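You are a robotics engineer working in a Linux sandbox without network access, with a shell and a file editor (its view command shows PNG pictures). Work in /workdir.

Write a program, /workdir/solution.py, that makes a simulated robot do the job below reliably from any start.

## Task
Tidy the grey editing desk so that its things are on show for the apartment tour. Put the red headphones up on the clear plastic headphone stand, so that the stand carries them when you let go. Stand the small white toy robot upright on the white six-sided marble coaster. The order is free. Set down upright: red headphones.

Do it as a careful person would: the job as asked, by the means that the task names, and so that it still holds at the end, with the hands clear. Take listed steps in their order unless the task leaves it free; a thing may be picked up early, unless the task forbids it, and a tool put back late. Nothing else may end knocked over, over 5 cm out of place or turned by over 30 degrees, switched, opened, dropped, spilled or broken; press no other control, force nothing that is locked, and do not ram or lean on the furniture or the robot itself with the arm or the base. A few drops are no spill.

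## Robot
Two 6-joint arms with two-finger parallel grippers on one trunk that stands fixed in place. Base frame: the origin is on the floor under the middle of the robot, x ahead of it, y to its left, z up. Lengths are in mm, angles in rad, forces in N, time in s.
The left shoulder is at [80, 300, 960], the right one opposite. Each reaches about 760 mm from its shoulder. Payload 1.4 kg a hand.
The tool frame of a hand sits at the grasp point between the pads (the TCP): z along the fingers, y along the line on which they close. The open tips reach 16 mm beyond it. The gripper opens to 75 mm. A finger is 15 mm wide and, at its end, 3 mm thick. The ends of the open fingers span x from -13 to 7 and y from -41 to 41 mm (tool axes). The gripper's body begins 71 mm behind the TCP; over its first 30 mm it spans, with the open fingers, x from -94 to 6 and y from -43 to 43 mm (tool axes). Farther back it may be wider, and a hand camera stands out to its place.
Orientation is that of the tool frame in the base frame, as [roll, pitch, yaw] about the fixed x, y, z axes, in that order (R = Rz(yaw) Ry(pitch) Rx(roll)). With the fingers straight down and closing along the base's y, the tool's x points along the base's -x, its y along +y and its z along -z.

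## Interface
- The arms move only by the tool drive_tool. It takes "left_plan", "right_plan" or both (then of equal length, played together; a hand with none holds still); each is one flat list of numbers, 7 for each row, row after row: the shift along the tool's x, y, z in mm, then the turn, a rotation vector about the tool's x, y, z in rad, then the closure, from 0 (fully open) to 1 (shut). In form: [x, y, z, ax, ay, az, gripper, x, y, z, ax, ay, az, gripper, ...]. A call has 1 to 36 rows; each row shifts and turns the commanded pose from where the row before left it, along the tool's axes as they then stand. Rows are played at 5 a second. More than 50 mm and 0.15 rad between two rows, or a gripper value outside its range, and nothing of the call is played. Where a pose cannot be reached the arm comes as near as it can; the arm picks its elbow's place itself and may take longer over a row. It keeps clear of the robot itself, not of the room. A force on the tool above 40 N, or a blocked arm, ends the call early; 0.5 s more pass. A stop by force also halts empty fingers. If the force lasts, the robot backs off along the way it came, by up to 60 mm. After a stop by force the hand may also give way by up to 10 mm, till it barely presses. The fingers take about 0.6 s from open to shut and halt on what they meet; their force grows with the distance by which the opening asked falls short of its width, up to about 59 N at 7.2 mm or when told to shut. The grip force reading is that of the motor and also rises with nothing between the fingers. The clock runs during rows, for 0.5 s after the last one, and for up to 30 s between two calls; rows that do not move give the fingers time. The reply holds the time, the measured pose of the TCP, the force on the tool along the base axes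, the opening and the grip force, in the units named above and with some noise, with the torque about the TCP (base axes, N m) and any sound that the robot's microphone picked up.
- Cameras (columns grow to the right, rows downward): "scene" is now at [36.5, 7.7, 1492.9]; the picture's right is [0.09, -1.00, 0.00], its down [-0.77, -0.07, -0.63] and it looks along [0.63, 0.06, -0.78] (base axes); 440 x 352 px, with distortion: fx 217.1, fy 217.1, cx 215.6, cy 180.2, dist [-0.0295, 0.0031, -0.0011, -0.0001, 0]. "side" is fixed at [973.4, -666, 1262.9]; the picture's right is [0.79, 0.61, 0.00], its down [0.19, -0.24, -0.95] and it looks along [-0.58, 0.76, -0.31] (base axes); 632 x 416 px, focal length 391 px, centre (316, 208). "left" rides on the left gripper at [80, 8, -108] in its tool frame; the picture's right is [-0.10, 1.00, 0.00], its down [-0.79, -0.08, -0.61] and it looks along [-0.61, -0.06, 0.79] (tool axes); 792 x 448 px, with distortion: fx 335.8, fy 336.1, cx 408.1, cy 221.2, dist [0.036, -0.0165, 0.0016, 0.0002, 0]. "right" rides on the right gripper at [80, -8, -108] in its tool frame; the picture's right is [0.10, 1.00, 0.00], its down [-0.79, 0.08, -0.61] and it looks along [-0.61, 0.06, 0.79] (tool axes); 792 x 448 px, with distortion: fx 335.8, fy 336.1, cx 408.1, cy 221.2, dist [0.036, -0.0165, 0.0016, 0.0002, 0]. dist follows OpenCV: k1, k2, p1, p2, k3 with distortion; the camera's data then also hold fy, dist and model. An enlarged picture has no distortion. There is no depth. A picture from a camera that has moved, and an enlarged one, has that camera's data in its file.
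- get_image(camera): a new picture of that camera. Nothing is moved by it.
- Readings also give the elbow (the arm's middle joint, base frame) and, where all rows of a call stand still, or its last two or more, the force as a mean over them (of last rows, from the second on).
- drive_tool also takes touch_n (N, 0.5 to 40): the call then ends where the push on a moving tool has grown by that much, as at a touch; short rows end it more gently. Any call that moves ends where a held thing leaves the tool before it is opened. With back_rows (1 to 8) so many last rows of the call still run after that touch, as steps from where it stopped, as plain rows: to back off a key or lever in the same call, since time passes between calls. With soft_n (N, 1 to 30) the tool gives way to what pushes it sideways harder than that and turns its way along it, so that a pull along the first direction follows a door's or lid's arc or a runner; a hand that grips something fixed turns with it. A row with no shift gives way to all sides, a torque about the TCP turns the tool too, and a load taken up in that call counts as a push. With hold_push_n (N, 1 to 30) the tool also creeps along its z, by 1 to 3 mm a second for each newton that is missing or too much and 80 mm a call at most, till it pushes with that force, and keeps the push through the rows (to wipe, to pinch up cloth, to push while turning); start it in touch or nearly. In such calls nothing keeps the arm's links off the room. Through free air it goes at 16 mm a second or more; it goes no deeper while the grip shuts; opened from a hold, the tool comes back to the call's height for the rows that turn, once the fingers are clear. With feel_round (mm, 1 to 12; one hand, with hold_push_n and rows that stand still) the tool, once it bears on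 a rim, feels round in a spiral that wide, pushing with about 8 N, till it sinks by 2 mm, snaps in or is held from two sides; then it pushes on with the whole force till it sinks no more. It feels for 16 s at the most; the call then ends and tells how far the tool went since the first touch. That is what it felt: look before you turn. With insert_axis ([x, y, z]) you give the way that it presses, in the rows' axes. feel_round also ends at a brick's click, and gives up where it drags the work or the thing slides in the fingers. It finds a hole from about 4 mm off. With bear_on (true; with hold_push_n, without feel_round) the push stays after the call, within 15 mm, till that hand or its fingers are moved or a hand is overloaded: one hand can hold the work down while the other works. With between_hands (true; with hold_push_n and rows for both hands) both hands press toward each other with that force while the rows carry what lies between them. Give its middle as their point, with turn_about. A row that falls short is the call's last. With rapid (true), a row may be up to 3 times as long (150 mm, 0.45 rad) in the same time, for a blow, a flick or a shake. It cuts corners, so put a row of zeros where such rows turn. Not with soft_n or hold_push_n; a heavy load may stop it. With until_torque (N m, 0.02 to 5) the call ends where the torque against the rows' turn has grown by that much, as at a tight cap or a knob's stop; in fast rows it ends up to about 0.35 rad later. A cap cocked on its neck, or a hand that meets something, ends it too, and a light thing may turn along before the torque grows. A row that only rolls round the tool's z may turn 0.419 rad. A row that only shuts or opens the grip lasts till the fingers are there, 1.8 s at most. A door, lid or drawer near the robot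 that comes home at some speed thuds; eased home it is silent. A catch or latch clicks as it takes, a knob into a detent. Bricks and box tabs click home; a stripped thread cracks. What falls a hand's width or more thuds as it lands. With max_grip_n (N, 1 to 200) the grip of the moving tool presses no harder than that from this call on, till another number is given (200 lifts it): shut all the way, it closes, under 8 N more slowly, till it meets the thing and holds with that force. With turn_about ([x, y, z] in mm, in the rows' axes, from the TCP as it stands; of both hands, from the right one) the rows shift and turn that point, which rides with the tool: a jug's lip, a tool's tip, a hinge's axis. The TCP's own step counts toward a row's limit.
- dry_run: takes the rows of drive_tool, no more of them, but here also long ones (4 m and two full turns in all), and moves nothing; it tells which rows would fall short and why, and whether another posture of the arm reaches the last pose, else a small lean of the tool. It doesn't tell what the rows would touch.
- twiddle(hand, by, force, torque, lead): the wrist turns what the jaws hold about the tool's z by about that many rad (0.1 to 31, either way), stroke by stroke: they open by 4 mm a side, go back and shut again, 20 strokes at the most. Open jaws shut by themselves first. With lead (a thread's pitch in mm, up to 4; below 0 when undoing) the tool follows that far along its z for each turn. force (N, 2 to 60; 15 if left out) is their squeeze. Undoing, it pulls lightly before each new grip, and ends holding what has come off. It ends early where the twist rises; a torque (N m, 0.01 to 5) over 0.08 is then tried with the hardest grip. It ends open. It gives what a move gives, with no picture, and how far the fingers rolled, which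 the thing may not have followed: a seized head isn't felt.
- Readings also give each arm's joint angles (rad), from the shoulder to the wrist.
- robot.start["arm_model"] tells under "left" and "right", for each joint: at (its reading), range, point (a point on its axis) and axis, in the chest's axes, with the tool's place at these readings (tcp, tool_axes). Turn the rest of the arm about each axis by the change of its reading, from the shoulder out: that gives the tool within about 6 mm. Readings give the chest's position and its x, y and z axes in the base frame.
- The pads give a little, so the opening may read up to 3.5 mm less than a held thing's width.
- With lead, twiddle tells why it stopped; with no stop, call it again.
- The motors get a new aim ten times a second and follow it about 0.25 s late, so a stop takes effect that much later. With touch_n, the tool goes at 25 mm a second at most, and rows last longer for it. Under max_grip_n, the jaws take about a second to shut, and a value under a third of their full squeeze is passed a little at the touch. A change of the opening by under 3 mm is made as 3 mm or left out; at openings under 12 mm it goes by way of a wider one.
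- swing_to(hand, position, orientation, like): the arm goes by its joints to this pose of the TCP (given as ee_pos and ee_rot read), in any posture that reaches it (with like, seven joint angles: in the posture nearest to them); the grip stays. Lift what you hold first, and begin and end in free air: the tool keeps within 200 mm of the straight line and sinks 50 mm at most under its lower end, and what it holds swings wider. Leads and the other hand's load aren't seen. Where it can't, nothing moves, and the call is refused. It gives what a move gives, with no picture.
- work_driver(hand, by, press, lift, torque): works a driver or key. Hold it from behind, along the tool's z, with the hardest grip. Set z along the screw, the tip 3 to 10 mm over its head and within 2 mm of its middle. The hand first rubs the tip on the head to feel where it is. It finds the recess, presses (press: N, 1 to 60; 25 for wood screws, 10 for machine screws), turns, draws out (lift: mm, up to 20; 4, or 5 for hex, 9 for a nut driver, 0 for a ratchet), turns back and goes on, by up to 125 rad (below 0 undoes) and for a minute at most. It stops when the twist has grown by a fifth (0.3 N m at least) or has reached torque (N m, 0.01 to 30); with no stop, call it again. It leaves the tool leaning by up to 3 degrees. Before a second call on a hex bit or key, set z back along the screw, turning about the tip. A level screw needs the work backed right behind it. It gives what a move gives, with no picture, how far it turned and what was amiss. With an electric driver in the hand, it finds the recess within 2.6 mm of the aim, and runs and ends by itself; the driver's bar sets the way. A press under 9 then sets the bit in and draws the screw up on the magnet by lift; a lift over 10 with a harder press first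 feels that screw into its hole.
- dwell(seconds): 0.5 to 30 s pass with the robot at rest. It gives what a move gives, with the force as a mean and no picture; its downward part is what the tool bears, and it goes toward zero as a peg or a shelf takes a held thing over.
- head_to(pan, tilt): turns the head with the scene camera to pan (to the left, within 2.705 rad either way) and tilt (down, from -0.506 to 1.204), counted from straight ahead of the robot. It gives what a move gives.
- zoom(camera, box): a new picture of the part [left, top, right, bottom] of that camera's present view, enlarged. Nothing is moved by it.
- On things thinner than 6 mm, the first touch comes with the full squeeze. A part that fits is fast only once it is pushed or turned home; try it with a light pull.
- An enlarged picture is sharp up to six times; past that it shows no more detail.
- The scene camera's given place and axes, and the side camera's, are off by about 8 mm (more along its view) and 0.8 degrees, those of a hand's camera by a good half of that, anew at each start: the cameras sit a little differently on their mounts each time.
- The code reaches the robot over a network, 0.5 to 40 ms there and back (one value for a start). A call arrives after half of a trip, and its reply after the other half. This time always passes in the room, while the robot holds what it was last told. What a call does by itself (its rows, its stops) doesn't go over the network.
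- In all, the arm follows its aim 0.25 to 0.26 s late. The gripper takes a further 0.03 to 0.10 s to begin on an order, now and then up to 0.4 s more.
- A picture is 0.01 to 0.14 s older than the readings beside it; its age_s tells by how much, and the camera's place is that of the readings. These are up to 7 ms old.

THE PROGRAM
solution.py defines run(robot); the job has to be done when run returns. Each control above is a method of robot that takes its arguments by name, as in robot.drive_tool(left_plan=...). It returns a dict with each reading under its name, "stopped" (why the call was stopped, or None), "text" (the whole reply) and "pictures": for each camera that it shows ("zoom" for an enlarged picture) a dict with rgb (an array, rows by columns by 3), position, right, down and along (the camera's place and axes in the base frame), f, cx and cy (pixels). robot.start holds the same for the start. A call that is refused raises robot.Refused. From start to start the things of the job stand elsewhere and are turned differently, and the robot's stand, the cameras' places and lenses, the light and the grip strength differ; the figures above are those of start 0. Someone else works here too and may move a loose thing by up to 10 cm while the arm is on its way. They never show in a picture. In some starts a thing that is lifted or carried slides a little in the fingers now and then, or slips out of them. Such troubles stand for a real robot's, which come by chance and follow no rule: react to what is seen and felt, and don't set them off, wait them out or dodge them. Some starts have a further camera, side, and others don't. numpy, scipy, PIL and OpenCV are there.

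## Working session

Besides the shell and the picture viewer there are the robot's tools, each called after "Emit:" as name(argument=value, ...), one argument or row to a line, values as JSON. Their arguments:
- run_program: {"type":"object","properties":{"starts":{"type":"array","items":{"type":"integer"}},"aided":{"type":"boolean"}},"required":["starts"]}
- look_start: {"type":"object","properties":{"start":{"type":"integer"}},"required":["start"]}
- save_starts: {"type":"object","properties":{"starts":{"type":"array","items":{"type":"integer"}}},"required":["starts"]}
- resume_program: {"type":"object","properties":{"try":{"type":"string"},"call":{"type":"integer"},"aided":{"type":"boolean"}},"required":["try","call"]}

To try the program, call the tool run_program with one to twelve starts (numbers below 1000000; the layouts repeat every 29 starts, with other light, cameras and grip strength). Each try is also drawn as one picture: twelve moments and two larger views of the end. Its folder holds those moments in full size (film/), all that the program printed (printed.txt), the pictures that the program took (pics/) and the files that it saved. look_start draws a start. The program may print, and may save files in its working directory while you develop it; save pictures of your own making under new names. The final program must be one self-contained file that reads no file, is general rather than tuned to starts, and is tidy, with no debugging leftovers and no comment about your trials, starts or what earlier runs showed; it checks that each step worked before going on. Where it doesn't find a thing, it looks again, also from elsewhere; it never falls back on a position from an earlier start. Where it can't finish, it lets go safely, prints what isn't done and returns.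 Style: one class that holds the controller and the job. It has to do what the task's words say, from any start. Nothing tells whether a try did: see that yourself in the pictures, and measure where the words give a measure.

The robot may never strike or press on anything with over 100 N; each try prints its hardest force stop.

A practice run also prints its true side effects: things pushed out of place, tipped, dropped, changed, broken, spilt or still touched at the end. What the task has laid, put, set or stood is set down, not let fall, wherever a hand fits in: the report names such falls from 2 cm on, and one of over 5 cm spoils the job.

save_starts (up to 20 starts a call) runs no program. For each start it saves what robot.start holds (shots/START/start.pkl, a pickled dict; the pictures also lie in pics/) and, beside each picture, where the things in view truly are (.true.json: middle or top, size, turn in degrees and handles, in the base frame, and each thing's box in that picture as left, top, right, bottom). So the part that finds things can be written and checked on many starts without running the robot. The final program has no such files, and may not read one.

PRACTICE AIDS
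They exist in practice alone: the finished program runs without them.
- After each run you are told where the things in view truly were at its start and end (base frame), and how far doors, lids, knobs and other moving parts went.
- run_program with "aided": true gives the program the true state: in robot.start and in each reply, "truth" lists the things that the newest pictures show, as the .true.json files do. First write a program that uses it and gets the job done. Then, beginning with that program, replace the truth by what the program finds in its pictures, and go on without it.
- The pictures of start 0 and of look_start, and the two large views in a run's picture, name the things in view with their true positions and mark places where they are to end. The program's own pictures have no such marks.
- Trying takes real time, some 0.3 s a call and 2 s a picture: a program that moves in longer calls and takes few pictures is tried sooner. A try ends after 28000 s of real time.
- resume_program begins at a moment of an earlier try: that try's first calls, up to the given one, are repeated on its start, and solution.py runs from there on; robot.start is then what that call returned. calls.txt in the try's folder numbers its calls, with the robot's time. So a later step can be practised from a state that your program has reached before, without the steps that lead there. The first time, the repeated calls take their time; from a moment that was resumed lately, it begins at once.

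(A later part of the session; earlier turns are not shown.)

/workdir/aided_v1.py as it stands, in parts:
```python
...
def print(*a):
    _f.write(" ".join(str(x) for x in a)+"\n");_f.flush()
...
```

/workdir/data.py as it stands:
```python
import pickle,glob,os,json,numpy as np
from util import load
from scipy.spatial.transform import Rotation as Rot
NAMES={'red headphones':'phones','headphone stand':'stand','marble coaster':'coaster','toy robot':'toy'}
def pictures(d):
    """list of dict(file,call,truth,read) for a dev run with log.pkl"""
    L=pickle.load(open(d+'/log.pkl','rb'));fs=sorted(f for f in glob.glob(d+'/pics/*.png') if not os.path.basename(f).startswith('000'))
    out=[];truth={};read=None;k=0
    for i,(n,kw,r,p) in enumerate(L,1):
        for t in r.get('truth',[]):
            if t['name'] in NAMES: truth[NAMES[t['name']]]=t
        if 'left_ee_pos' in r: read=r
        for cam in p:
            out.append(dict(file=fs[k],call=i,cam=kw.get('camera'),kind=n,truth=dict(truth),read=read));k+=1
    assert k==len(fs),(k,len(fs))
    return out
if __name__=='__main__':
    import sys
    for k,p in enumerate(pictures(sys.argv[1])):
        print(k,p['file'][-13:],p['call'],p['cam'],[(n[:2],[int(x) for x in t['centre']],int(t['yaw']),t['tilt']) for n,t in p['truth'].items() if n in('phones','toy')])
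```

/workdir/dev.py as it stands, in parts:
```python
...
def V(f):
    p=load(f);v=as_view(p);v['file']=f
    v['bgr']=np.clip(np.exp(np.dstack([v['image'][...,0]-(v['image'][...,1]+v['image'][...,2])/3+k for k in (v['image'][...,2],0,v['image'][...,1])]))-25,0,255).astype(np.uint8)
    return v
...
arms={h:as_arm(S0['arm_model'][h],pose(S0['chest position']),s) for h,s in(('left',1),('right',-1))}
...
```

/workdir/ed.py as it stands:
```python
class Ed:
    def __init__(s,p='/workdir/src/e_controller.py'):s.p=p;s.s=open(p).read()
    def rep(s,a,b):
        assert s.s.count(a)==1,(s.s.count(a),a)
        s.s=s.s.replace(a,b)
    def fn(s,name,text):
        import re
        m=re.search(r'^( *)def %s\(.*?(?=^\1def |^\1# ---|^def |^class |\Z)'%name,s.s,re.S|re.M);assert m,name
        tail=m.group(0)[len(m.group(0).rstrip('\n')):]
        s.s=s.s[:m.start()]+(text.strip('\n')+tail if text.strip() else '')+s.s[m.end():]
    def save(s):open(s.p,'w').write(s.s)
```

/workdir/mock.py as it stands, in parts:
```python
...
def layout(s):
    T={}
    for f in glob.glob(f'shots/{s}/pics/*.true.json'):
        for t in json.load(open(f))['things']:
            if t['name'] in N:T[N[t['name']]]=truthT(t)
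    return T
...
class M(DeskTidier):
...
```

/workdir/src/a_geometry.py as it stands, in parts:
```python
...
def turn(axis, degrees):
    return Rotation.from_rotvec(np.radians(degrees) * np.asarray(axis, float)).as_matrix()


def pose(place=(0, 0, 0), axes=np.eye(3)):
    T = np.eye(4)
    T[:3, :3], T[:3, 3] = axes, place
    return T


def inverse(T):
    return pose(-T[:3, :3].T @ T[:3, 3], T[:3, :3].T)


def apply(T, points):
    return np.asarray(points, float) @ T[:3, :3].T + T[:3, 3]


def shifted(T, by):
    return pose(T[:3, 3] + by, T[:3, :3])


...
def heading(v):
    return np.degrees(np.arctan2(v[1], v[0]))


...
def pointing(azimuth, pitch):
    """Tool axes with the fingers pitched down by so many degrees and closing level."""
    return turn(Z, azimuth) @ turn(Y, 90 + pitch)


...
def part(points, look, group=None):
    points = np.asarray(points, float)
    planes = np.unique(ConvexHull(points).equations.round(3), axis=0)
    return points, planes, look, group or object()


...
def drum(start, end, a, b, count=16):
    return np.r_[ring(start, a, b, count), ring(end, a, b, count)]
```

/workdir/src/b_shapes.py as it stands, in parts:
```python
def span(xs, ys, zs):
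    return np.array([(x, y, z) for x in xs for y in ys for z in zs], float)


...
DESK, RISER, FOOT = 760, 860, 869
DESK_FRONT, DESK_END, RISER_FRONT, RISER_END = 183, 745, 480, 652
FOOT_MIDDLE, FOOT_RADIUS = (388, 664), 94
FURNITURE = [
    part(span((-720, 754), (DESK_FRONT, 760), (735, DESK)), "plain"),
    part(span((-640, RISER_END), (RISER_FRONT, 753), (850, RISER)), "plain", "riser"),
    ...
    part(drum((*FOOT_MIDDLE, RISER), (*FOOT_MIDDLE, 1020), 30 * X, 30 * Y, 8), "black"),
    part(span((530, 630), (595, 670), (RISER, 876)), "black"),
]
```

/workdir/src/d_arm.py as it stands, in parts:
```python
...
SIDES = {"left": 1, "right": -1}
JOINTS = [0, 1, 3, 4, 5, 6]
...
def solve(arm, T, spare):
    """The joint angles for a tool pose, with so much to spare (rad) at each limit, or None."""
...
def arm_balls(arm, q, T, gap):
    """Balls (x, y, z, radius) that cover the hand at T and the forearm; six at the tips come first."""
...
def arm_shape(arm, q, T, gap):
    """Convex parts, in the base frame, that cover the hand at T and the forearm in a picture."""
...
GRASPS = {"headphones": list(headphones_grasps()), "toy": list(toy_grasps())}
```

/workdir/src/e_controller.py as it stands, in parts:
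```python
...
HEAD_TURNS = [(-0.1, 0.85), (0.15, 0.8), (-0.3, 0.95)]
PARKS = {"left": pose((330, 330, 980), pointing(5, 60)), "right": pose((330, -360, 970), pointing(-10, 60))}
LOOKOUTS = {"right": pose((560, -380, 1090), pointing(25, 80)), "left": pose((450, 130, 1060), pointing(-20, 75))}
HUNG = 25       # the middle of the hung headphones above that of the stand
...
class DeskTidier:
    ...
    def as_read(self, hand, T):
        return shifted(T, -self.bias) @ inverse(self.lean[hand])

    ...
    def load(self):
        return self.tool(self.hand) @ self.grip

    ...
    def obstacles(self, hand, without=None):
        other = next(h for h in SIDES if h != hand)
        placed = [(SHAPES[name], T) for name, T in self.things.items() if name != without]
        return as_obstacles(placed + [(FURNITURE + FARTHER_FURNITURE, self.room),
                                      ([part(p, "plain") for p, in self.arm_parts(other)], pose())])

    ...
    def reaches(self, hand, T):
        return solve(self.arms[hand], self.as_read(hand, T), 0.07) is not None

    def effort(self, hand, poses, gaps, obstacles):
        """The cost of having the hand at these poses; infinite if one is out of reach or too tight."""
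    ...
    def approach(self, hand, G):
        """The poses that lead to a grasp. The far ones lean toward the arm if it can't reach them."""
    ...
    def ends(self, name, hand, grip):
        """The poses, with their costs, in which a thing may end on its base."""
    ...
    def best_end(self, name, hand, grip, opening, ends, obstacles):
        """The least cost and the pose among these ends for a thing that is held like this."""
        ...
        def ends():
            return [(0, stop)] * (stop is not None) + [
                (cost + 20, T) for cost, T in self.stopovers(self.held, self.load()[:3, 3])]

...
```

```bash
cd /workdir && ls shots/1/pics shots/0/pics; for s in $(seq 0 28); do ls shots/$s/pics/*side.png 2>/dev/null; done | tr '\n' ' '; cat mont.py; cat dev.py | head -60
```

```text
shots/0/pics:
000_left.json
000_left.png
000_left.true.json
000_right.json
000_right.png
000_right.true.json
000_scene.json
000_scene.png
000_scene.true.json
000_side.json
000_side.png
000_side.true.json

shots/1/pics:
000_left.json
000_left.png
000_left.true.json
000_right.json
000_right.png
000_right.true.json
000_scene.json
000_scene.png
000_scene.true.json
000_side.json
000_side.png
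000_side.true.json
shots/0/pics/000_side.png shots/1/pics/000_side.png shots/2/pics/000_side.png shots/3/pics/000_side.png shots/4/pics/000_side.png shots/5/pics/000_side.png shots/6/pics/000_side.png shots/7/pics/000_side.png shots/8/pics/000_side.png shots/9/pics/000_side.png shots/10/pics/000_side.png shots/11/pics/000_side.png shots/12/pics/000_side.png shots/13/pics/000_side.png shots/14/pics/000_side.png shots/15/pics/000_side.png shots/16/pics/000_side.png shots/17/pics/000_side.png shots/18/pics/000_side.png shots/19/pics/000_side.png shots/20/pics/000_side.png shots/21/pics/000_side.png shots/22/pics/000_side.png shots/23/pics/000_side.png shots/24/pics/000_side.png shots/25/pics/000_side.png shots/26/pics/000_side.png shots/27/pics/000_side.png shots/28/pics/000_side.png import sys,cv2,numpy as np
def mont(files,cols,out,scale=1.0,labels=None):
    ims=[cv2.imread(f) if isinstance(f,str) else f for f in files]
    ims=[cv2.resize(i,None,fx=scale,fy=scale,interpolation=cv2.INTER_CUBIC if scale>1 else cv2.INTER_AREA) for i in ims]
    h=max(i.shape[0] for i in ims);w=max(i.shape[1] for i in ims)
    rows=(len(ims)+cols-1)//cols
    M=np.zeros((rows*h,cols*w,3),np.uint8)
    for k,i in enumerate(ims):
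        r,c=divmod(k,cols);M[r*h:r*h+i.shape[0],c*w:c*w+i.shape[1]]=i
        if labels: cv2.putText(M,str(labels[k]),(c*w+4,r*h+16),cv2.FONT_HERSHEY_SIMPLEX,0.55,(0,255,255),2)
    cv2.imwrite(out,M)
if __name__=='__main__':
    mont(sys.argv[4:],int(sys.argv[2]),sys.argv[1],float(sys.argv[3]),[f.split('/')[-1][:-4] for f in sys.argv[4:]])
import numpy as np,cv2,glob,pickle,json,time,os
for _f in sorted(glob.glob('/workdir/src/[a-e]_*.py')): exec(compile(open(_f).read(),_f,'exec'))
from util import load
from data import pictures
from mont import mont
np.set_printoptions(precision=1,suppress=True,linewidth=200)
def V(f):
    p=load(f);v=as_view(p);v['file']=f
    v['bgr']=np.clip(np.exp(np.dstack([v['image'][...,0]-(v['image'][...,1]+v['image'][...,2])/3+k for k in (v['image'][...,2],0,v['image'][...,1])]))-25,0,255).astype(np.uint8)
    return v
def truthT(t,sign=1): return pose(t['centre'],turn(Z,t['yaw'])@turn(X,sign*t['tilt']))
COL=[(255,255,255),(0,255,0),(0,255,0),(0,255,255),(0,255,0),(255,0,255),(0,0,255),(0,128,255),(255,255,0),(255,0,0)]
def draw(v,items,s=2,crop=True,size=None,count=400,gamma=0.8,text=None):
    im=cv2.resize((255*(v['bgr']/255.)**gamma).astype(np.uint8),None,fx=s,fy=s,interpolation=cv2.INTER_CUBIC);allp=[]
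    im[cv2.resize(v['open'],None,fx=s,fy=s,interpolation=cv2.INTER_NEAREST)==0,0]=160
    for shape,T in items:
        pl,n,r=outline(shape,T,v,count);px=(project(v,T,pl)+.5)*s-.5;allp.append(px)
        for q,k in zip(px,r):
            if np.abs(q).max()<1e4:cv2.circle(im,tuple(int(round(x*8)) for x in q),7,COL[k],-1,cv2.LINE_AA,3)
    if crop and allp and len(np.concatenate(allp)):
        q=np.concatenate(allp);c=(q.min(0)+q.max(0))/2;h=(q.max(0)-q.min(0)).max()/2+15*s
        a=np.maximum(c-h,0).astype(int);b=np.maximum(c+h,a+10).astype(int);cr=im[a[1]:b[1],a[0]:b[0]]
        if cr.size:im=cr
    if size:k=size/max(im.shape[:2]);im=cv2.resize(im,None,fx=k,fy=k,interpolation=cv2.INTER_AREA if k<1 else cv2.INTER_CUBIC)
    if text:cv2.putText(im,text,(3,14),0,0.45,(0,0,0),3);cv2.putText(im,text,(3,14),0,0.45,(0,255,255),1)
    return im
def dT(A,B):
    d=difference(A,B);d[3:]=np.degrees(d[3:]);return d
S0=pickle.load(open('/workdir/shots/0/start.pkl','rb'))
arms={h:as_arm(S0['arm_model'][h],pose(S0['chest position']),s) for h,s in(('left',1),('right',-1))}
def cov(v,read,m=3):
    for h in arms:v=covered(v,arm_shape(arms[h],np.array(read[h+'_joint angles'])[JOINTS],tcp(dict(read=read),h),read[h+'_finger_gap']),pose(),m)
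    return v
def tcp(q,h='right'):return pose(q['read'][h+'_ee_pos'],Rotation.from_euler('xyz',q['read'][h+'_ee_rot']).as_matrix())
GOOD=['runs/007_start%d'%n for n in(3,5,8,19,22,25,31,47,116)]
```

View /workdir/runs/010_start1/film.png

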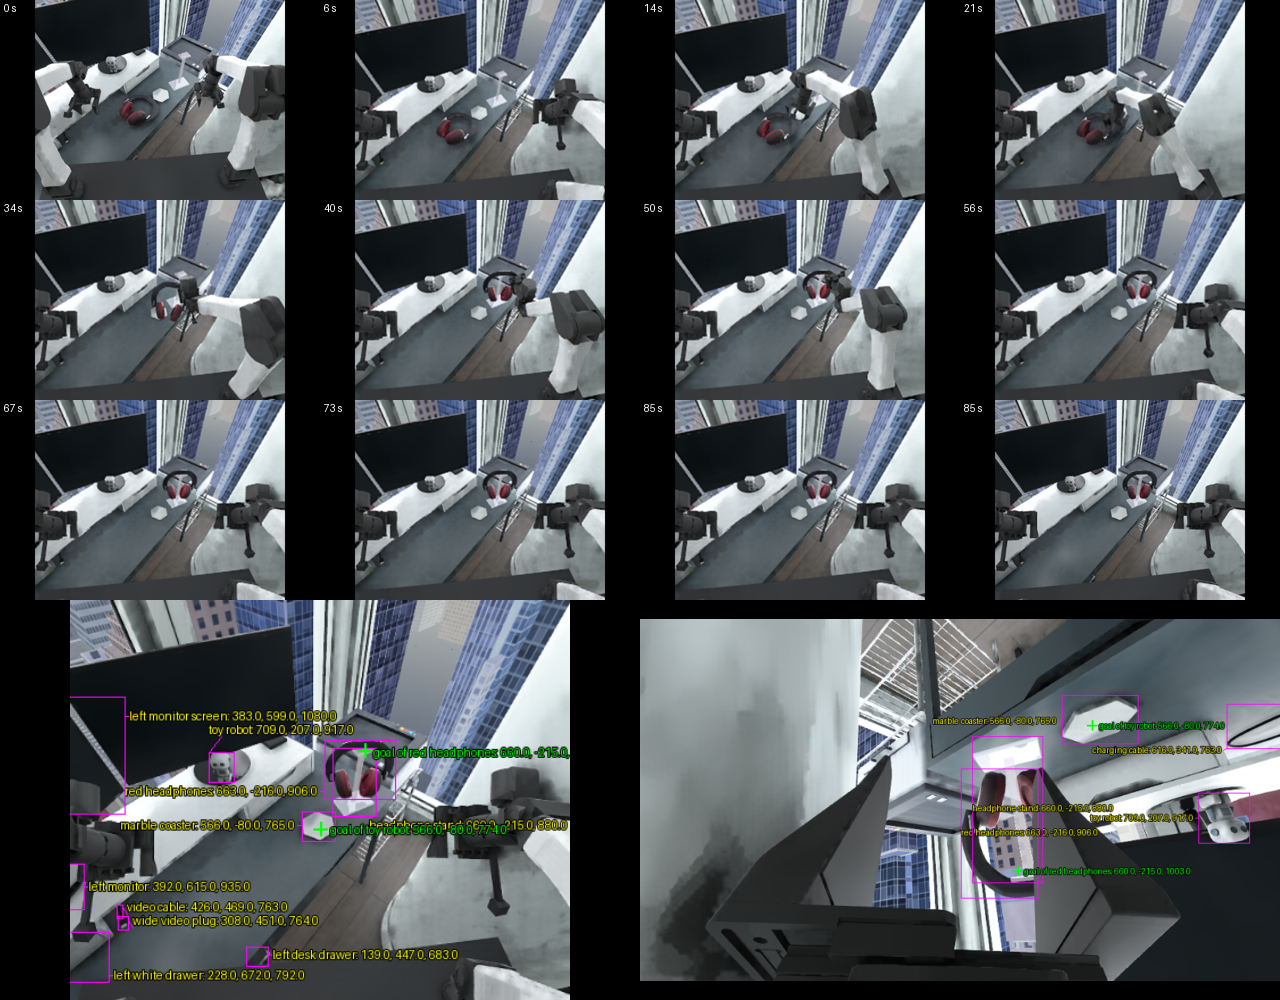

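```bash
cd /workdir && grep -h "search room" runs/0{09,10}*/dev.txt; cat data.py; ls runs/010_start1/pics | head; python - <<'P'
from dev import *
import mock
for n in range(29):
    L=mock.layout(n); print(n, L['headphones'][:3,3]-(425,28,794), end=' | ')
P
python - <<'P'
import cv2
im=cv2.imread('/workdir/shots/1/pics/000_side.png');im2=cv2.imread('/workdir/shots/22/pics/000_side.png')
import numpy as np
cv2.imwrite('/workdir/v/side2.png',np.hstack([im,im2]))
P
```

```text
  4   search room 25 0.72 [ 25.9 -14.5   4.8] yaw -44 tilt 0.7  1.1s
  4   search room 25 0.70 [ 19.8 -14.   -3.2] yaw -45 tilt 0.3  1.1s
  4   search room 25 0.73 [60.3 39.5  1.5] yaw -45 tilt 1.0  1.0s
  4   search room 25 0.68 [-8.  -6.4  2.2] yaw -45 tilt 0.2  1.0s
  4   search room 25 0.69 [11.1 -7.3 -9.1] yaw -44 tilt 0.3  0.9s
  4   search room 25 0.71 [ 41.5 -24.9  -5.6] yaw -45 tilt 0.8  1.0s
  4   search room 25 0.68 [79.7 -2.6  2. ] yaw -45 tilt 0.3  1.0s
  4   search room 25 0.70 [79.  -5.6 -3.1] yaw -45 tilt 0.1  1.1s
import pickle,glob,os,json,numpy as np
from util import load
from scipy.spatial.transform import Rotation as Rot
NAMES={'red headphones':'phones','headphone stand':'stand','marble coaster':'coaster','toy robot':'toy'}
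def pictures(d):
    """list of dict(file,call,truth,read) for a dev run with log.pkl"""
    L=pickle.load(open(d+'/log.pkl','rb'));fs=sorted(f for f in glob.glob(d+'/pics/*.png') if not os.path.basename(f).startswith('000'))
    out=[];truth={};read=None;k=0
    for i,(n,kw,r,p) in enumerate(L,1):
        for t in r.get('truth',[]):
            if t['name'] in NAMES: truth[NAMES[t['name']]]=t
        if 'left_ee_pos' in r: read=r
        for cam in p:
            out.append(dict(file=fs[k],call=i,cam=kw.get('camera'),kind=n,truth=dict(truth),read=read));k+=1
    assert k==len(fs),(k,len(fs))
    return out
if __name__=='__main__':
    import sys
    for k,p in enumerate(pictures(sys.argv[1])):
        print(k,p['file'][-13:],p['call'],p['cam'],[(n[:2],[int(x) for x in t['centre']],int(t['yaw']),t['tilt']) for n,t in p['truth'].items() if n in('phones','toy')])
000_left.json
000_left.png
000_right.json
000_right.png
000_scene.json
000_scene.png
000_side.json
000_side.png
005_scene.json
005_scene.png
0 [0. 0. 0.] | 1 [35. 35.  0.] | 2 [0. 0. 0.] | 3 [ 35. -35.   0.] | 4 [35. 35.  0.] | 5 [70.  0.  0.] | 6 [0. 0. 0.] | 7 [0. 0. 0.] | 8 [0. 0. 0.] | 9 [0. 0. 0.] | 10 [0. 0. 0.] | 11 [35. 35.  0.] | 12 [0. 0. 0.] | 13 [0. 0. 0.] | 14 [0. 0. 0.] | 15 [35. 35.  0.] | 16 [0. 0. 0.] | 17 [ 35. -35.   0.] | 18 [0. 0. 0.] | 19 [ 35. -35.   0.] | 20 [ 35. -35.   0.] | 21 [ 35. -35.   0.] | 22 [70.  0.  0.] | 23 [35. 35.  0.] | 24 [35. 35.  0.] | 25 [ 35. -35.   0.] | 26 [0. 0. 0.] | 27 [0. 0. 0.] | 28 [0. 0. 0.] | 
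```

View /workdir/v/side2.png

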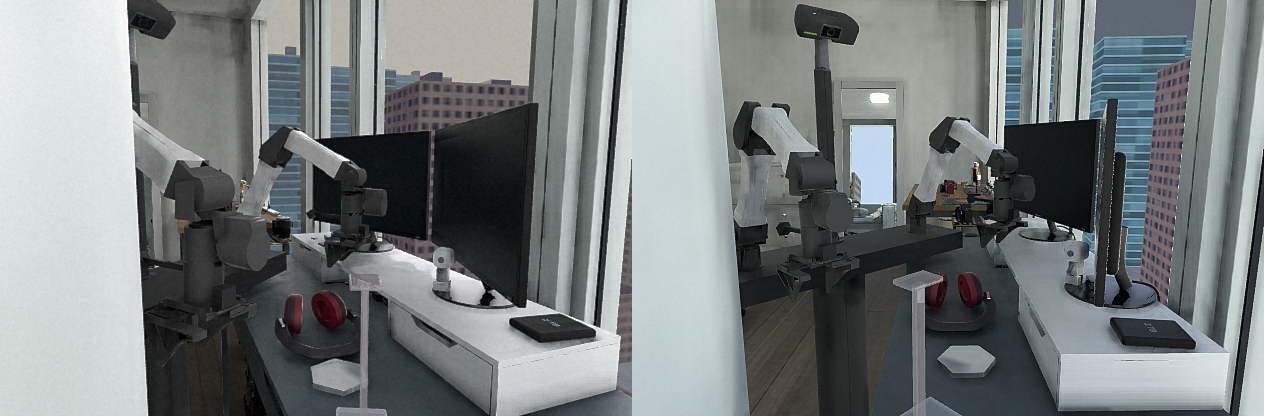

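```bash
cd /workdir && python - <<'P'
from dev import *
ims=[]
for r in ('010_start1','010_start22'):
    f=pictures('runs/'+r)[0]['file'];v=V(f);print(f,v['camera'][:3,3])
    im=cv2.resize(v['bgr'],None,fx=3,fy=3,interpolation=cv2.INTER_CUBIC)[:,660:]
    for x in range(220,440,20):
        cv2.line(im,(3*x-660,0),(3*x-660,10),(0,255,255));cv2.putText(im,str(x),(3*x-670,22),0,0.4,(0,255,255))
    for y in range(20,352,20):
        cv2.line(im,(0,3*y),(10,3*y),(0,255,255));cv2.putText(im,str(y),(12,3*y+4),0,0.4,(0,255,255))
    ims.append(im)
cv2.imwrite('v/pil.png',np.hstack(ims))
P
```

```text
runs/010_start1/pics/005_scene.png [  38.9   -8.2 1496.1]
runs/010_start22/pics/005_scene.png [  38.7   -8.4 1495.9]
```

View /workdir/v/pil.png

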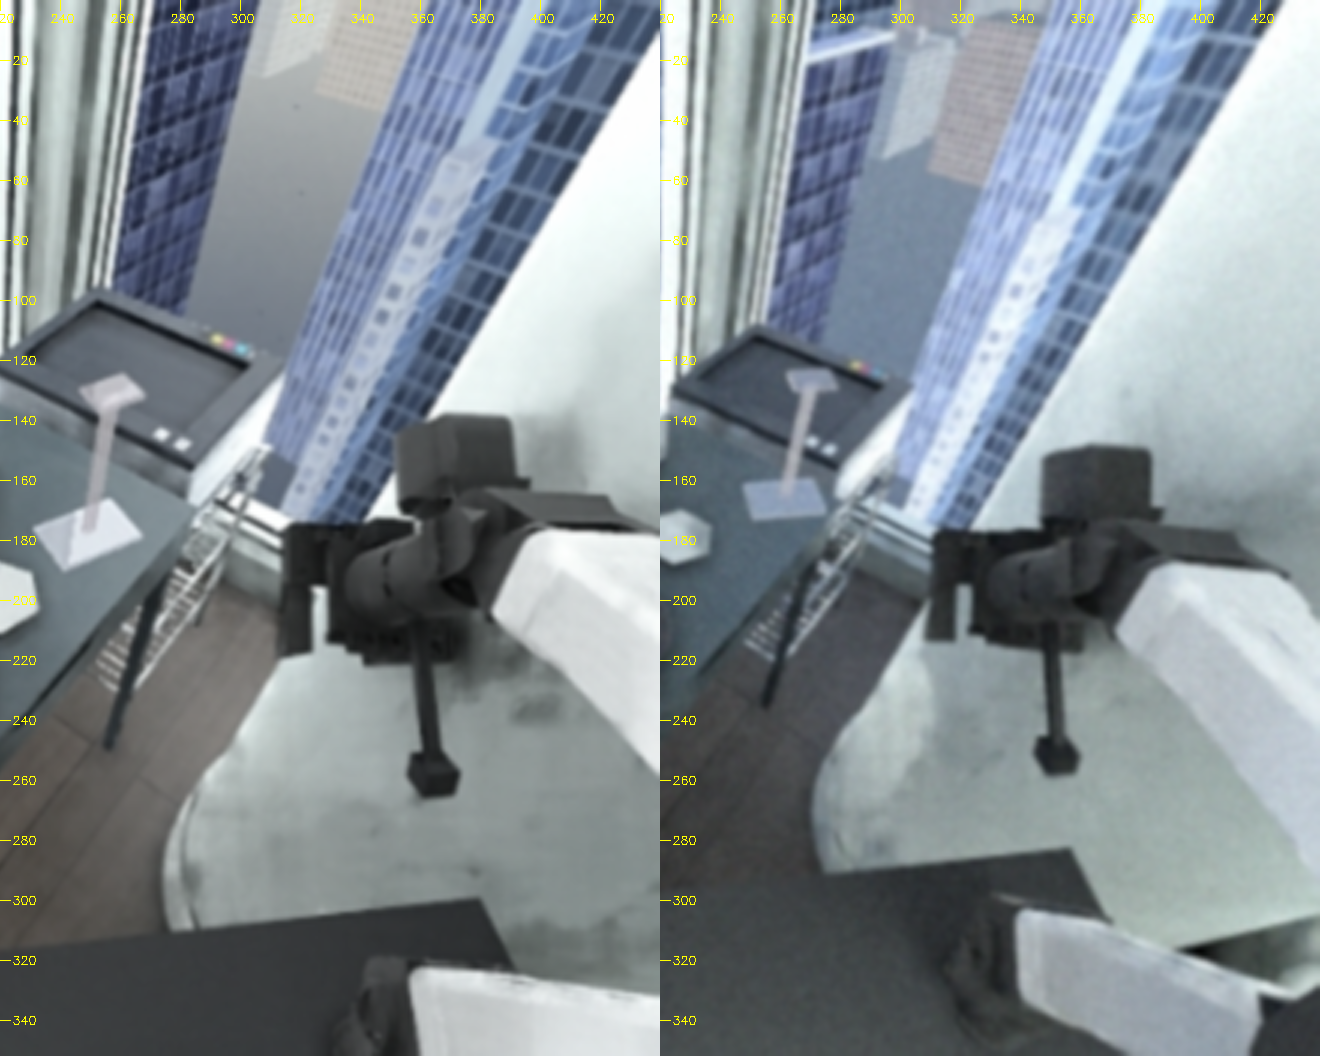

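```bash
cd /workdir && cat > t3.py <<'P'
from dev import *
from scipy.optimize import least_squares
import mock
def room(n):
    off=mock.layout(n)['headphones'][:3,3]-(425,28,794);return pose((off[0],off[1],0),turn(Z,-45))
def ray(v,px,R):
    C=inverse(R)@v['camera'];d=C[:3,:3]@np.r_[(np.array(px)-v['centre'])/v['f'],1];return C[:3,3],d
tang=[];foot=[]
v=V(pictures('runs/010_start1')[0]['file']);R=room(1)
for px in((440,30),(390,105),(345,173),(305,232)):tang.append(ray(v,px,R))
for px in((274.5,295),(278,273),(286,259),(277,310)):
    o,d=ray(v,px,R);foot.append((o-d*o[2]/d[2])[:2])
v=V(pictures('runs/010_start22')[0]['file']);R=room(22)
for px in((428,0),(380,80),(323,177),(293,228)):tang.append(ray(v,px,R))
for px in((270.5,270),(274,254),(281,242),(274,289)):
    o,d=ray(v,px,R);foot.append((o-d*o[2]/d[2])[:2])
for n,pts in((1,((129,0),(148,415))),(22,((54,0),(121,415)))):
    v=V(f'shots/{n}/pics/000_side.png');print(v['camera'][:3,3])
    for px in pts:tang.append(ray(v,px,room(n)))
print(np.array(foot))
def res(p):
    r=[abs(np.cross(d[:2]/np.linalg.norm(d[:2]),p[:2]-o[:2]))-p[2] for o,d in tang]
    return np.r_[r,[0.5*(np.linalg.norm(f-p[:2])-p[2]-p[3]) for f in foot],(p[3]-10)*.3]
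s=least_squares(res,[700,-300,300,10]);print(s.x,s.fun)
for n in(0,1,3,5):print(n,apply(room(n),(*s.x[:2],0)))
P
python t3.py 2>&1 | grep -v Deprec
```

```text
  r=[abs(np.cross(d[:2]/np.linalg.norm(d[:2]),p[:2]-o[:2]))-p[2] for o,d in tang]
[ 836.2 -740.2 1159.9]
[1147.  -676.4 1189.2]
[[ 582.4  -23.2]
 [ 707.1   24.6]
 [ 817.7   29.6]
 [ 522.4  -73.9]
 [ 592.4  -33.1]
 [ 709.4    3. ]
 [ 826.8    6.6]
 [ 499.9 -110.9]]
[ 755.1 -285.5  270.9   36.2] [-16.   -8.8   1.2  20.6   0.1   1.2  -0.3  -1.9   4.3   1.  -19.6  15.7   3.5   3.3   7.1   3.7  -3.4  -7.5  -3.2   1.1   7.9]
0 [ 332.1 -735.8    0. ]
1 [ 367.1 -700.8    0. ]
3 [ 367.1 -770.8    0. ]
5 [ 402.1 -735.8    0. ]
```

```bash
cd /workdir && cat >> t3.py <<'P'
L=pickle.load(open('runs/010_start1/log.pkl','rb'))
for i in (1,53,70):
    r=L[i][2];T=tcp(dict(read=r));q=np.array(r['right_joint angles'])[JOINTS]
    b=arm_balls(arms['right'],q,T,74);c=apply(room(1),(*s.x[:2],0))
    d=np.linalg.norm(b[:,:2]-c[:2],axis=1)-b[:,3];print(i,d.min(),d.argmin(),b[d.argmin()])
    P=np.concatenate([p[0] for p in arm_shape(arms['right'],q,T,74)]);d=np.linalg.norm(P[:,:2]-c[:2],axis=1);print('   shape',d.min(),P[d.argmin()])
P
python t3.py 2>&1 | tail -6; grep -h "drive right" runs/010_start1/dev.txt | head -3;  grep -h "bias" runs/010_start1/dev.txt | cut -c1-200; for r in 009_start3 009_start8 010_start10 010_start14 010_start5 010_start19 010_start22; do grep -m1 "drive right" runs/$r/dev.txt; done
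```

```text
1 288.49957505465807 11 [ 372.5 -395.4 1050.5   17. ]
   shape 291.44011979069074 [ 379.2 -409.6 1068.4]
53 290.24474042953705 11 [ 349.3 -394.1 1058.8   17. ]
   shape 292.1619912405841 [ 356.4 -408.9 1076.2]
70 289.8074031163317 11 [ 347.5 -394.6 1059.3   17. ]
   shape 291.4365705958961 [ 354.8 -409.7 1076.4]
  2     drive right 9 t=5 [ 338.8 -341.4  968.1] F [8.6, 6.1, 0.6] gap 74.4  
 13     drive right 14 t=14 [429.5 -42.2 918.7] F [-7.3, -3.1, -0.4] gap 75.0  
 16   drive right 6 t=17 [475.1 -32.9 855.8] F [-11.6, -5.3, -1.5] gap 75.0  
 15   -> [483.   70.9 795. ] yaw 49 tilt 101.0 bias [34.5  1.7 -4.4] lean [ 3.8 -0.6  0.2] mount 0.72
 17   -> [483.   70.9 795. ] yaw 49 tilt 101.0 bias [33.9  4.4 -2.9] lean [ 4.4 -0.8  0.3] mount 0.72
 19   -> [483.   70.9 795. ] yaw 49 tilt 101.0 bias [34.8  2.6 -3.6] lean [ 4.4 -0.7  0.3] mount 0.72
  2     drive right 9 t=5 [ 330.8 -359.4  970.1] F [4.8, 0.5, 2.5] gap 75.1  
  2     drive right 9 t=5 [ 330.8 -358.6  968.6] F [5.8, 1.4, 2.7] gap 74.9  
  2     drive right 9 t=5 [ 329.2 -361.7  969.4] F [3.1, 0.5, 1.9] gap 74.9  
  2     drive right 9 t=5 [ 330.7 -359.7  968.5] F [3.6, 0.5, 1.2] gap 74.9  
  2     drive right 9 t=5 [ 329.3 -359.7  970.5] F [4.6, 1.3, 3.2] gap 75.2  
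  2     drive right 9 t=5 [ 330.8 -359.   971.3] F [0.2, 0.6, -0.1] gap 75.0  
  2     drive right 9 t=5 [ 330.9 -359.9  970.3] F [4.0, 0.0, 2.7] gap 74.9  
```

```bash
cd /workdir && python - <<'P'
from ed import Ed
e=Ed('/workdir/src/b_shapes.py')
e.rep('''    part(span((530, 630), (595, 670), (RISER, 876)), "black"),
''','''    part(span((530, 630), (595, 670), (RISER, 876)), "black"),
    part(drum((*PILLAR, 0), (*PILLAR, 2000), 296 * X, 296 * Y, 32), "white"),
''')
e.rep('FOOT_MIDDLE, FOOT_RADIUS = (388, 664), 94\n','FOOT_MIDDLE, FOOT_RADIUS = (388, 664), 94\nPILLAR = 755, -285\n')
e.save()
e=Ed()
e.rep('"right": pose((330, -360, 970), pointing(-10, 60))}','"right": pose((335, -295, 970), pointing(0, 60))}')
e.rep('pose((560, -380, 1090), pointing(25, 80))','pose((560, -290, 1130), pointing(15, 80))')
e.save()
P
python - <<'P'
from dev import *
import mock
for n in range(29):
    L=mock.layout(n); off=L['headphones'][:3,3]-(425,28,794)
    print(n,off[:2],'stand',L['stand'][:2,3],int(heading(L['stand'][:3,0])),'coaster',L['coaster'][:2,3],'toy',L['toy'][:3,3],int(heading(L['toy'][:3,0])),'ph',int(heading(L['headphones'][:3,0])))
P
time python mock.py
```

```text
0 [0. 0.] stand [ 634. -265.] -151 coaster [ 695. -104.] toy [674. 172. 917.] -92 ph 45
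1 [35. 35.] stand [ 660. -215.] -68 coaster [566. -80.] toy [709. 207. 917.] -92 ph 45
2 [0. 0.] stand [ 751. -223.] -1 coaster [648. -78.] toy [674. 172. 917.] -92 ph 45
3 [ 35. -35.] stand [ 793. -255.] 108 coaster [ 599. -214.] toy [709. 136. 917.] -92 ph 45
4 [35. 35.] stand [ 676. -272.] 105 coaster [655. -56.] toy [709. 207. 917.] -92 ph 45
5 [70.  0.] stand [ 792. -249.] 131 coaster [ 622. -130.] toy [745. 172. 917.] -92 ph 45
6 [0. 0.] stand [ 690. -279.] -18 coaster [643. -89.] toy [674. 172. 917.] -92 ph 45
7 [0. 0.] stand [ 734. -180.] -131 coaster [ 571. -121.] toy [674. 172. 917.] -92 ph 45
8 [0. 0.] stand [ 643. -308.] -38 coaster [619. -76.] toy [674. 172. 917.] -92 ph 45
9 [0. 0.] stand [ 721. -250.] 62 coaster [ 584. -122.] toy [674. 172. 917.] -92 ph 45
10 [0. 0.] stand [ 740. -257.] -121 coaster [ 536. -134.] toy [674. 172. 917.] -92 ph 45
11 [35. 35.] stand [ 744. -250.] 101 coaster [ 619. -107.] toy [709. 207. 917.] -92 ph 45
12 [0. 0.] stand [ 757. -217.] -36 coaster [ 571. -125.] toy [674. 172. 917.] -92 ph 45
13 [0. 0.] stand [ 711. -250.] 104 coaster [ 624. -105.] toy [674. 172. 917.] -92 ph 45
14 [0. 0.] stand [ 618. -242.] -24 coaster [673. -92.] toy [674. 172. 917.] -92 ph 45
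15 [35. 35.] stand [ 733. -235.] 45 coaster [652. -95.] toy [709. 207. 917.] -92 ph 45
16 [0. 0.] stand [ 754. -190.] 141 coaster [626. -66.] toy [674. 172. 917.] -92 ph 45
17 [ 35. -35.] stand [ 754. -236.] 27 coaster [ 581. -183.] toy [709. 136. 917.] -92 ph 45
18 [0. 0.] stand [ 692. -216.] -22 coaster [ 588. -102.] toy [674. 172. 917.] -92 ph 45
19 [ 35. -35.] stand [ 757. -323.] 64 coaster [ 694. -150.] toy [709. 136. 917.] -92 ph 45
20 [ 35. -35.] stand [ 797. -272.] -171 coaster [ 640. -185.] toy [709. 136. 917.] -92 ph 45
21 [ 35. -35.] stand [ 717. -287.] 172 coaster [ 581. -151.] toy [709. 136. 917.] -92 ph 45
22 [70.  0.] stand [ 742. -312.] -89 coaster [ 670. -122.] toy [745. 172. 917.] -92 ph 45
23 [35. 35.] stand [ 720. -284.] 45 coaster [676. -27.] toy [709. 207. 917.] -92 ph 45
24 [35. 35.] stand [ 730. -194.] -10 coaster [668. -46.] toy [709. 207. 917.] -92 ph 45
25 [ 35. -35.] stand [ 809. -249.] -12 coaster [ 582. -177.] toy [709. 136. 917.] -92 ph 45
26 [0. 0.] stand [ 664. -298.] 111 coaster [ 594. -147.] toy [674. 172. 917.] -92 ph 45
27 [0. 0.] stand [ 802. -187.] -146 coaster [ 574. -153.] toy [674. 172. 917.] -92 ph 45
28 [0. 0.] stand [ 804. -211.] -114 coaster [ 599. -141.] toy [674. 172. 917.] -92 ph 45
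0 hea  right g0 0.0s | 237/237 0.0s cost 1.5 az -8 off 0 tilt 0 | 479/479 0.1s top 933 | 279/279 0.0s
0 toy  left g4 0.1s | 257/257 0.0s cost 2.5 az -30 off 15 tilt 0 | 333/281 0.3s top 953 | 495/494 0.2s
1 hea  right g0 0.0s | 262/262 0.0s cost 0.6 az -4 off 0 tilt 0 | 484/484 0.1s top 933 | 280/280 0.0s
1 toy  left g0 0.1s | 271/271 0.0s cost 0.0 az -40 off 0 tilt 0 | 335/327 0.3s top 947 | 418/418 0.0s
2 hea  right g0 0.0s | 237/237 0.0s cost 2.4 az -8 off 0 tilt 0 | 479/479 0.1s top 933 | 329/329 0.0s
2 toy  left g0 0.1s | 258/258 0.0s cost 0.0 az -30 off 0 tilt 0 | 312/264 0.3s top 962 | 462/462 0.0s
3 hea  right g0 0.0s | 217/217 0.0s cost 0.7 az -9 off 0 tilt 0 | 479/478 0.3s top 933 | 371/371 0.0s
3 toy  left g4 0.1s | 307/307 0.0s cost 1.1 az -40 off 0 tilt 0 | 379/372 0.3s top 947 | 549/549 0.0s
4 hea  right g0 0.0s | 262/262 0.0s cost 0.8 az -14 off 0 tilt 0 | 473/473 0.1s top 933 | 279/279 0.0s
4 toy  left g0 0.1s | 271/271 0.0s cost 0.0 az -30 off 0 tilt 0 | 305/279 0.3s top 960 | 449/449 0.0s
5 hea  right g0 0.0s | 244/244 0.0s cost 0.5 az -3 off 0 tilt 0 | 486/485 0.2s top 933 | 379/379 0.0s
5 toy  left g2 0.1s | 317/317 0.0s cost 0.0 az -40 off 0 tilt 0 | 341/332 0.2s top 947 | 486/486 0.0s
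6 hea  right g0 0.0s | 237/237 0.0s cost 4.6 az 9 off 0 tilt 0 | 504/504 0.1s top 933 | 306/306 0.0s
6 toy  left g0 0.1s | 258/258 0.0s cost 0.0 az -30 off 0 tilt 0 | 325/275 0.3s top 951 | 469/469 0.0s
7 hea  right g0 0.0s | 237/237 0.0s cost 2.0 az 6 off 0 tilt 0 | 499/499 0.3s top 933 | 335/335 0.0s
7 toy  left g0 0.1s | 258/258 0.0s cost 0.0 az -40 off 0 tilt 0 | 329/318 0.2s top 947 | 457/457 0.0s
8 hea  right g0 0.0s | 237/237 0.0s cost 1.8 az -5 off 0 tilt 0 | 482/482 0.1s top 933 | 280/280 0.0s
8 toy  left g0 0.1s | 258/258 0.0s cost 0.0 az -30 off 0 tilt 0 | 293/266 0.3s top 961 | 445/445 0.0s
9 hea  right g0 0.0s | 237/237 0.0s cost 4.8 az 12 off 0 tilt 0 | 509/509 0.1s top 933 | 336/336 0.0s
9 toy  left g0 0.1s | 258/258 0.0s cost 0.0 az -40 off 0 tilt 0 | 326/315 0.2s top 947 | 463/463 0.0s
10 hea  right g0 0.0s | 237/237 0.0s cost 3.9 az 6 off 0 tilt 0 | 501/500 0.3s top 933 | 345/345 0.0s
10 toy  left g0 0.1s | 258/258 0.0s cost 0.0 az -40 off 0 tilt 0 | 350/341 0.3s top 947 | 455/455 0.0s
11 hea  right g0 0.0s | 262/262 0.0s cost 1.5 az -10 off 0 tilt 0 | 477/477 0.1s top 933 | 321/321 0.0s
11 toy  left g0 0.1s | 271/271 0.0s cost 0.0 az -40 off 0 tilt 0 | 344/334 0.2s top 947 | 466/466 0.0s
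12 hea  right g0 0.0s | 237/237 0.0s cost 1.0 az 4 off 0 tilt 0 | 496/496 0.3s top 933 | 354/354 0.0s
12 toy  left g0 0.1s | 258/258 0.0s cost 0.0 az -40 off 0 tilt 0 | 332/322 0.3s top 947 | 460/460 0.0s
13 hea  right g0 0.0s | 237/237 0.0s cost 1.0 az -11 off 0 tilt 0 | 476/476 0.1s top 933 | 287/287 0.0s
13 toy  left g0 0.1s | 258/258 0.0s cost 0.0 az -40 off 0 tilt 0 | 316/291 0.3s top 962 | 467/467 0.0s
14 hea  right g0 0.0s | 237/237 0.0s cost 3.1 az 4 off 0 tilt 0 | 496/496 0.1s top 933 | 286/286 0.0s
14 toy  left g2 0.1s | 257/257 0.0s cost 2.9 az -40 off 0 tilt 0 | 379/276 0.5s top 960 | 483/483 0.2s
15 hea  right g0 0.0s | 262/262 0.0s cost 2.1 az 2 off 0 tilt 0 | 493/493 0.1s top 933 | 328/328 0.0s
15 toy  left g0 0.1s | 271/271 0.0s cost 0.3 az -30 off 0 tilt 0 | 333/317 0.3s top 947 | 478/478 0.0s
16 hea  right g0 0.0s | 237/237 0.0s cost 0.8 az 6 off 0 tilt 0 | 499/499 0.1s top 933 | 354/354 0.0s
16 toy  left g0 0.1s | 258/258 0.0s cost 0.0 az -30 off 0 tilt 0 | 304/255 0.3s top 960 | 441/441 0.0s
17 hea  right g0 0.0s | 217/217 0.0s cost 1.5 az -3 off 0 tilt 0 | 485/485 0.3s top 933 | 340/340 0.0s
17 toy  left g0 0.1s | 308/308 0.0s cost 0.2 az -40 off 0 tilt 0 | 357/349 0.3s top 947 | 516/516 0.0s
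18 hea  right g0 0.0s | 237/237 0.0s cost 2.8 az 8 off 0 tilt 0 | 503/503 0.1s top 933 | 296/296 0.0s
18 toy  left g0 0.1s | 258/258 0.0s cost 0.0 az -40 off 0 tilt 0 | 314/296 0.2s top 947 | 447/447 0.0s
19 hea  right g0 0.0s | 217/217 0.0s cost 3.4 az -21 off 0 tilt 0 | 467/467 0.1s top 933 | 331/331 0.0s
19 toy  left g0 STOP 3.0s | 308/308 0.0s cost 0.3 az -60 off 185 tilt 0 | 297/275 0.2s top 947 | 385/385 0.0s right g48 0.3s | 212/212 0.0s cost 0.0 az 10 off 0 tilt 0 | 190/190 0.0s top 858 | 330/330 0.0s
20 hea  right g0 0.0s | 217/217 0.0s cost 1.5 az -4 off 0 tilt 0 | 484/484 0.3s top 933 | 384/384 0.0s
20 toy  left g4 0.1s | 307/307 0.0s cost 2.2 az -40 off 8 tilt 0 | 348/332 0.3s top 947 | 534/534 0.0s
21 hea  right g0 0.0s | 217/217 0.0s cost 2.6 az -13 off 0 tilt 0 | 474/473 0.3s top 933 | 294/294 0.0s
21 toy  left g0 0.1s | 308/308 0.0s cost 0.0 az -40 off 0 tilt 0 | 329/321 0.2s top 947 | 487/487 0.0s
22 hea  right g0 0.0s | 244/244 0.0s cost 1.2 az -2 off 0 tilt 0 | 486/486 0.1s top 933 | 342/342 0.0s
22 toy  left g4 0.1s | 317/317 0.0s cost 0.8 az -30 off 0 tilt 0 | 324/312 0.2s top 947 | 509/509 0.0s
23 hea  right g0 0.0s | 262/262 0.0s cost 2.4 az -1 off 0 tilt 0 | 488/488 0.1s top 933 | 318/316 0.2s
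23 toy  left g0 0.1s | 271/271 0.0s cost 0.0 az -20 off 0 tilt 0 | 300/250 0.3s top 960 | 445/445 0.0s
24 hea  right g0 0.0s | 262/262 0.0s cost 4.5 az 17 off 0 tilt 0 | 517/517 0.1s top 933 | 349/349 0.0s
24 toy  left g0 0.1s | 271/271 0.0s cost 0.0 az -30 off 0 tilt 0 | 295/268 0.3s top 961 | 449/449 0.0s
25 hea  right g0 0.0s | 217/217 0.0s cost 3.9 az -14 off 0 tilt 0 | 472/472 0.3s top 933 | 380/380 0.0s
25 toy  left g0 0.1s | 308/308 0.0s cost 0.1 az -40 off 0 tilt 0 | 351/344 0.3s top 947 | 511/511 0.0s
26 hea  right g0 0.0s | 237/237 0.0s cost 0.6 az -16 off 0 tilt 0 | 471/471 0.1s top 933 | 280/280 0.0s
26 toy  left g0 0.1s | 258/258 0.0s cost 0.0 az -40 off 0 tilt 0 | 352/336 0.3s top 947 | 489/489 0.0s
27 hea  right g0 0.0s | 237/237 0.0s cost 1.3 az 1 off 0 tilt 0 | 492/491 0.3s top 933 | 394/394 0.0s
27 toy  left g0 0.1s | 258/258 0.0s cost 0.0 az -40 off 0 tilt 0 | 355/347 0.3s top 947 | 486/486 0.0s
28 hea  right g0 0.0s | 237/237 0.0s cost 4.9 az -18 off 0 tilt 0 | 469/469 0.3s top 933 | 372/372 0.0s
28 toy  left g0 0.1s | 258/258 0.0s cost 0.0 az -40 off 0 tilt 0 | 346/330 0.3s top 947 | 486/486 0.0s
real	0m23.426s
user	0m38.460s
sys	0m1.529s
```

```bash
cd /workdir && cat > t4.py <<'P'
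from mock import *
m=M(22)
for dx in (0,7,20,35,60):
    m=M(22);m.bias=np.array([-dx,0,0.])
    name='headphones';obs={h:m.obstacles(h,name) for h in SIDES}
    print('dx',dx)
    for gi,(c,g,o) in enumerate(GRASPS[name]):
      for h in SIDES:
        G=m.things[name]@g;P=m.approach(h,G)+[shifted(G,30*Z)]
        ok=[int(m.reaches(h,T)) for T in P];ok0=[int(solve(m.arms[h],m.as_read(h,T),0) is not None) for T in P]
        if sum(ok0)>2:
            e=m.effort(h,P,[75]*4+[o],obs[h]);b=m.best_end(name,h,inverse(g),o,m.ends(name,h,inverse(g)),obs[h])[0]
            if b<np.inf or dx==0:print('  ',gi,h,ok,ok0,'%.1f %.1f'%(e,b),solve(m.arms[h],m.as_read(h,G),-.5).round(2).tolist())
print(m.arms['right']['range'].tolist())
P
python t4.py
```

```text
dx 0
   0 right [1, 1, 1, 1, 1] [1, 1, 1, 1, 1] 2.4 1.2 [0.39, 1.19, 0.81, 1.23, 1.39, 0.85]
dx 7
   0 right [1, 1, 1, 1, 1] [1, 1, 1, 1, 1] 4.3 1.2 [0.38, 1.24, 0.71, 1.28, 1.39, 0.85]
dx 20
   0 right [1, 1, 0, 0, 0] [1, 1, 0, 1, 0] inf 1.2 [0.38, 1.38, 0.41, 1.43, 1.39, 0.84]
dx 35
dx 60
[[-2.58309, -1.53589, 0.03491, -1.53589, 0.03491, -2.05949], [3.01942, 2.05949, 3.05433, 1.53589, 3.10669, 2.05949]]
```

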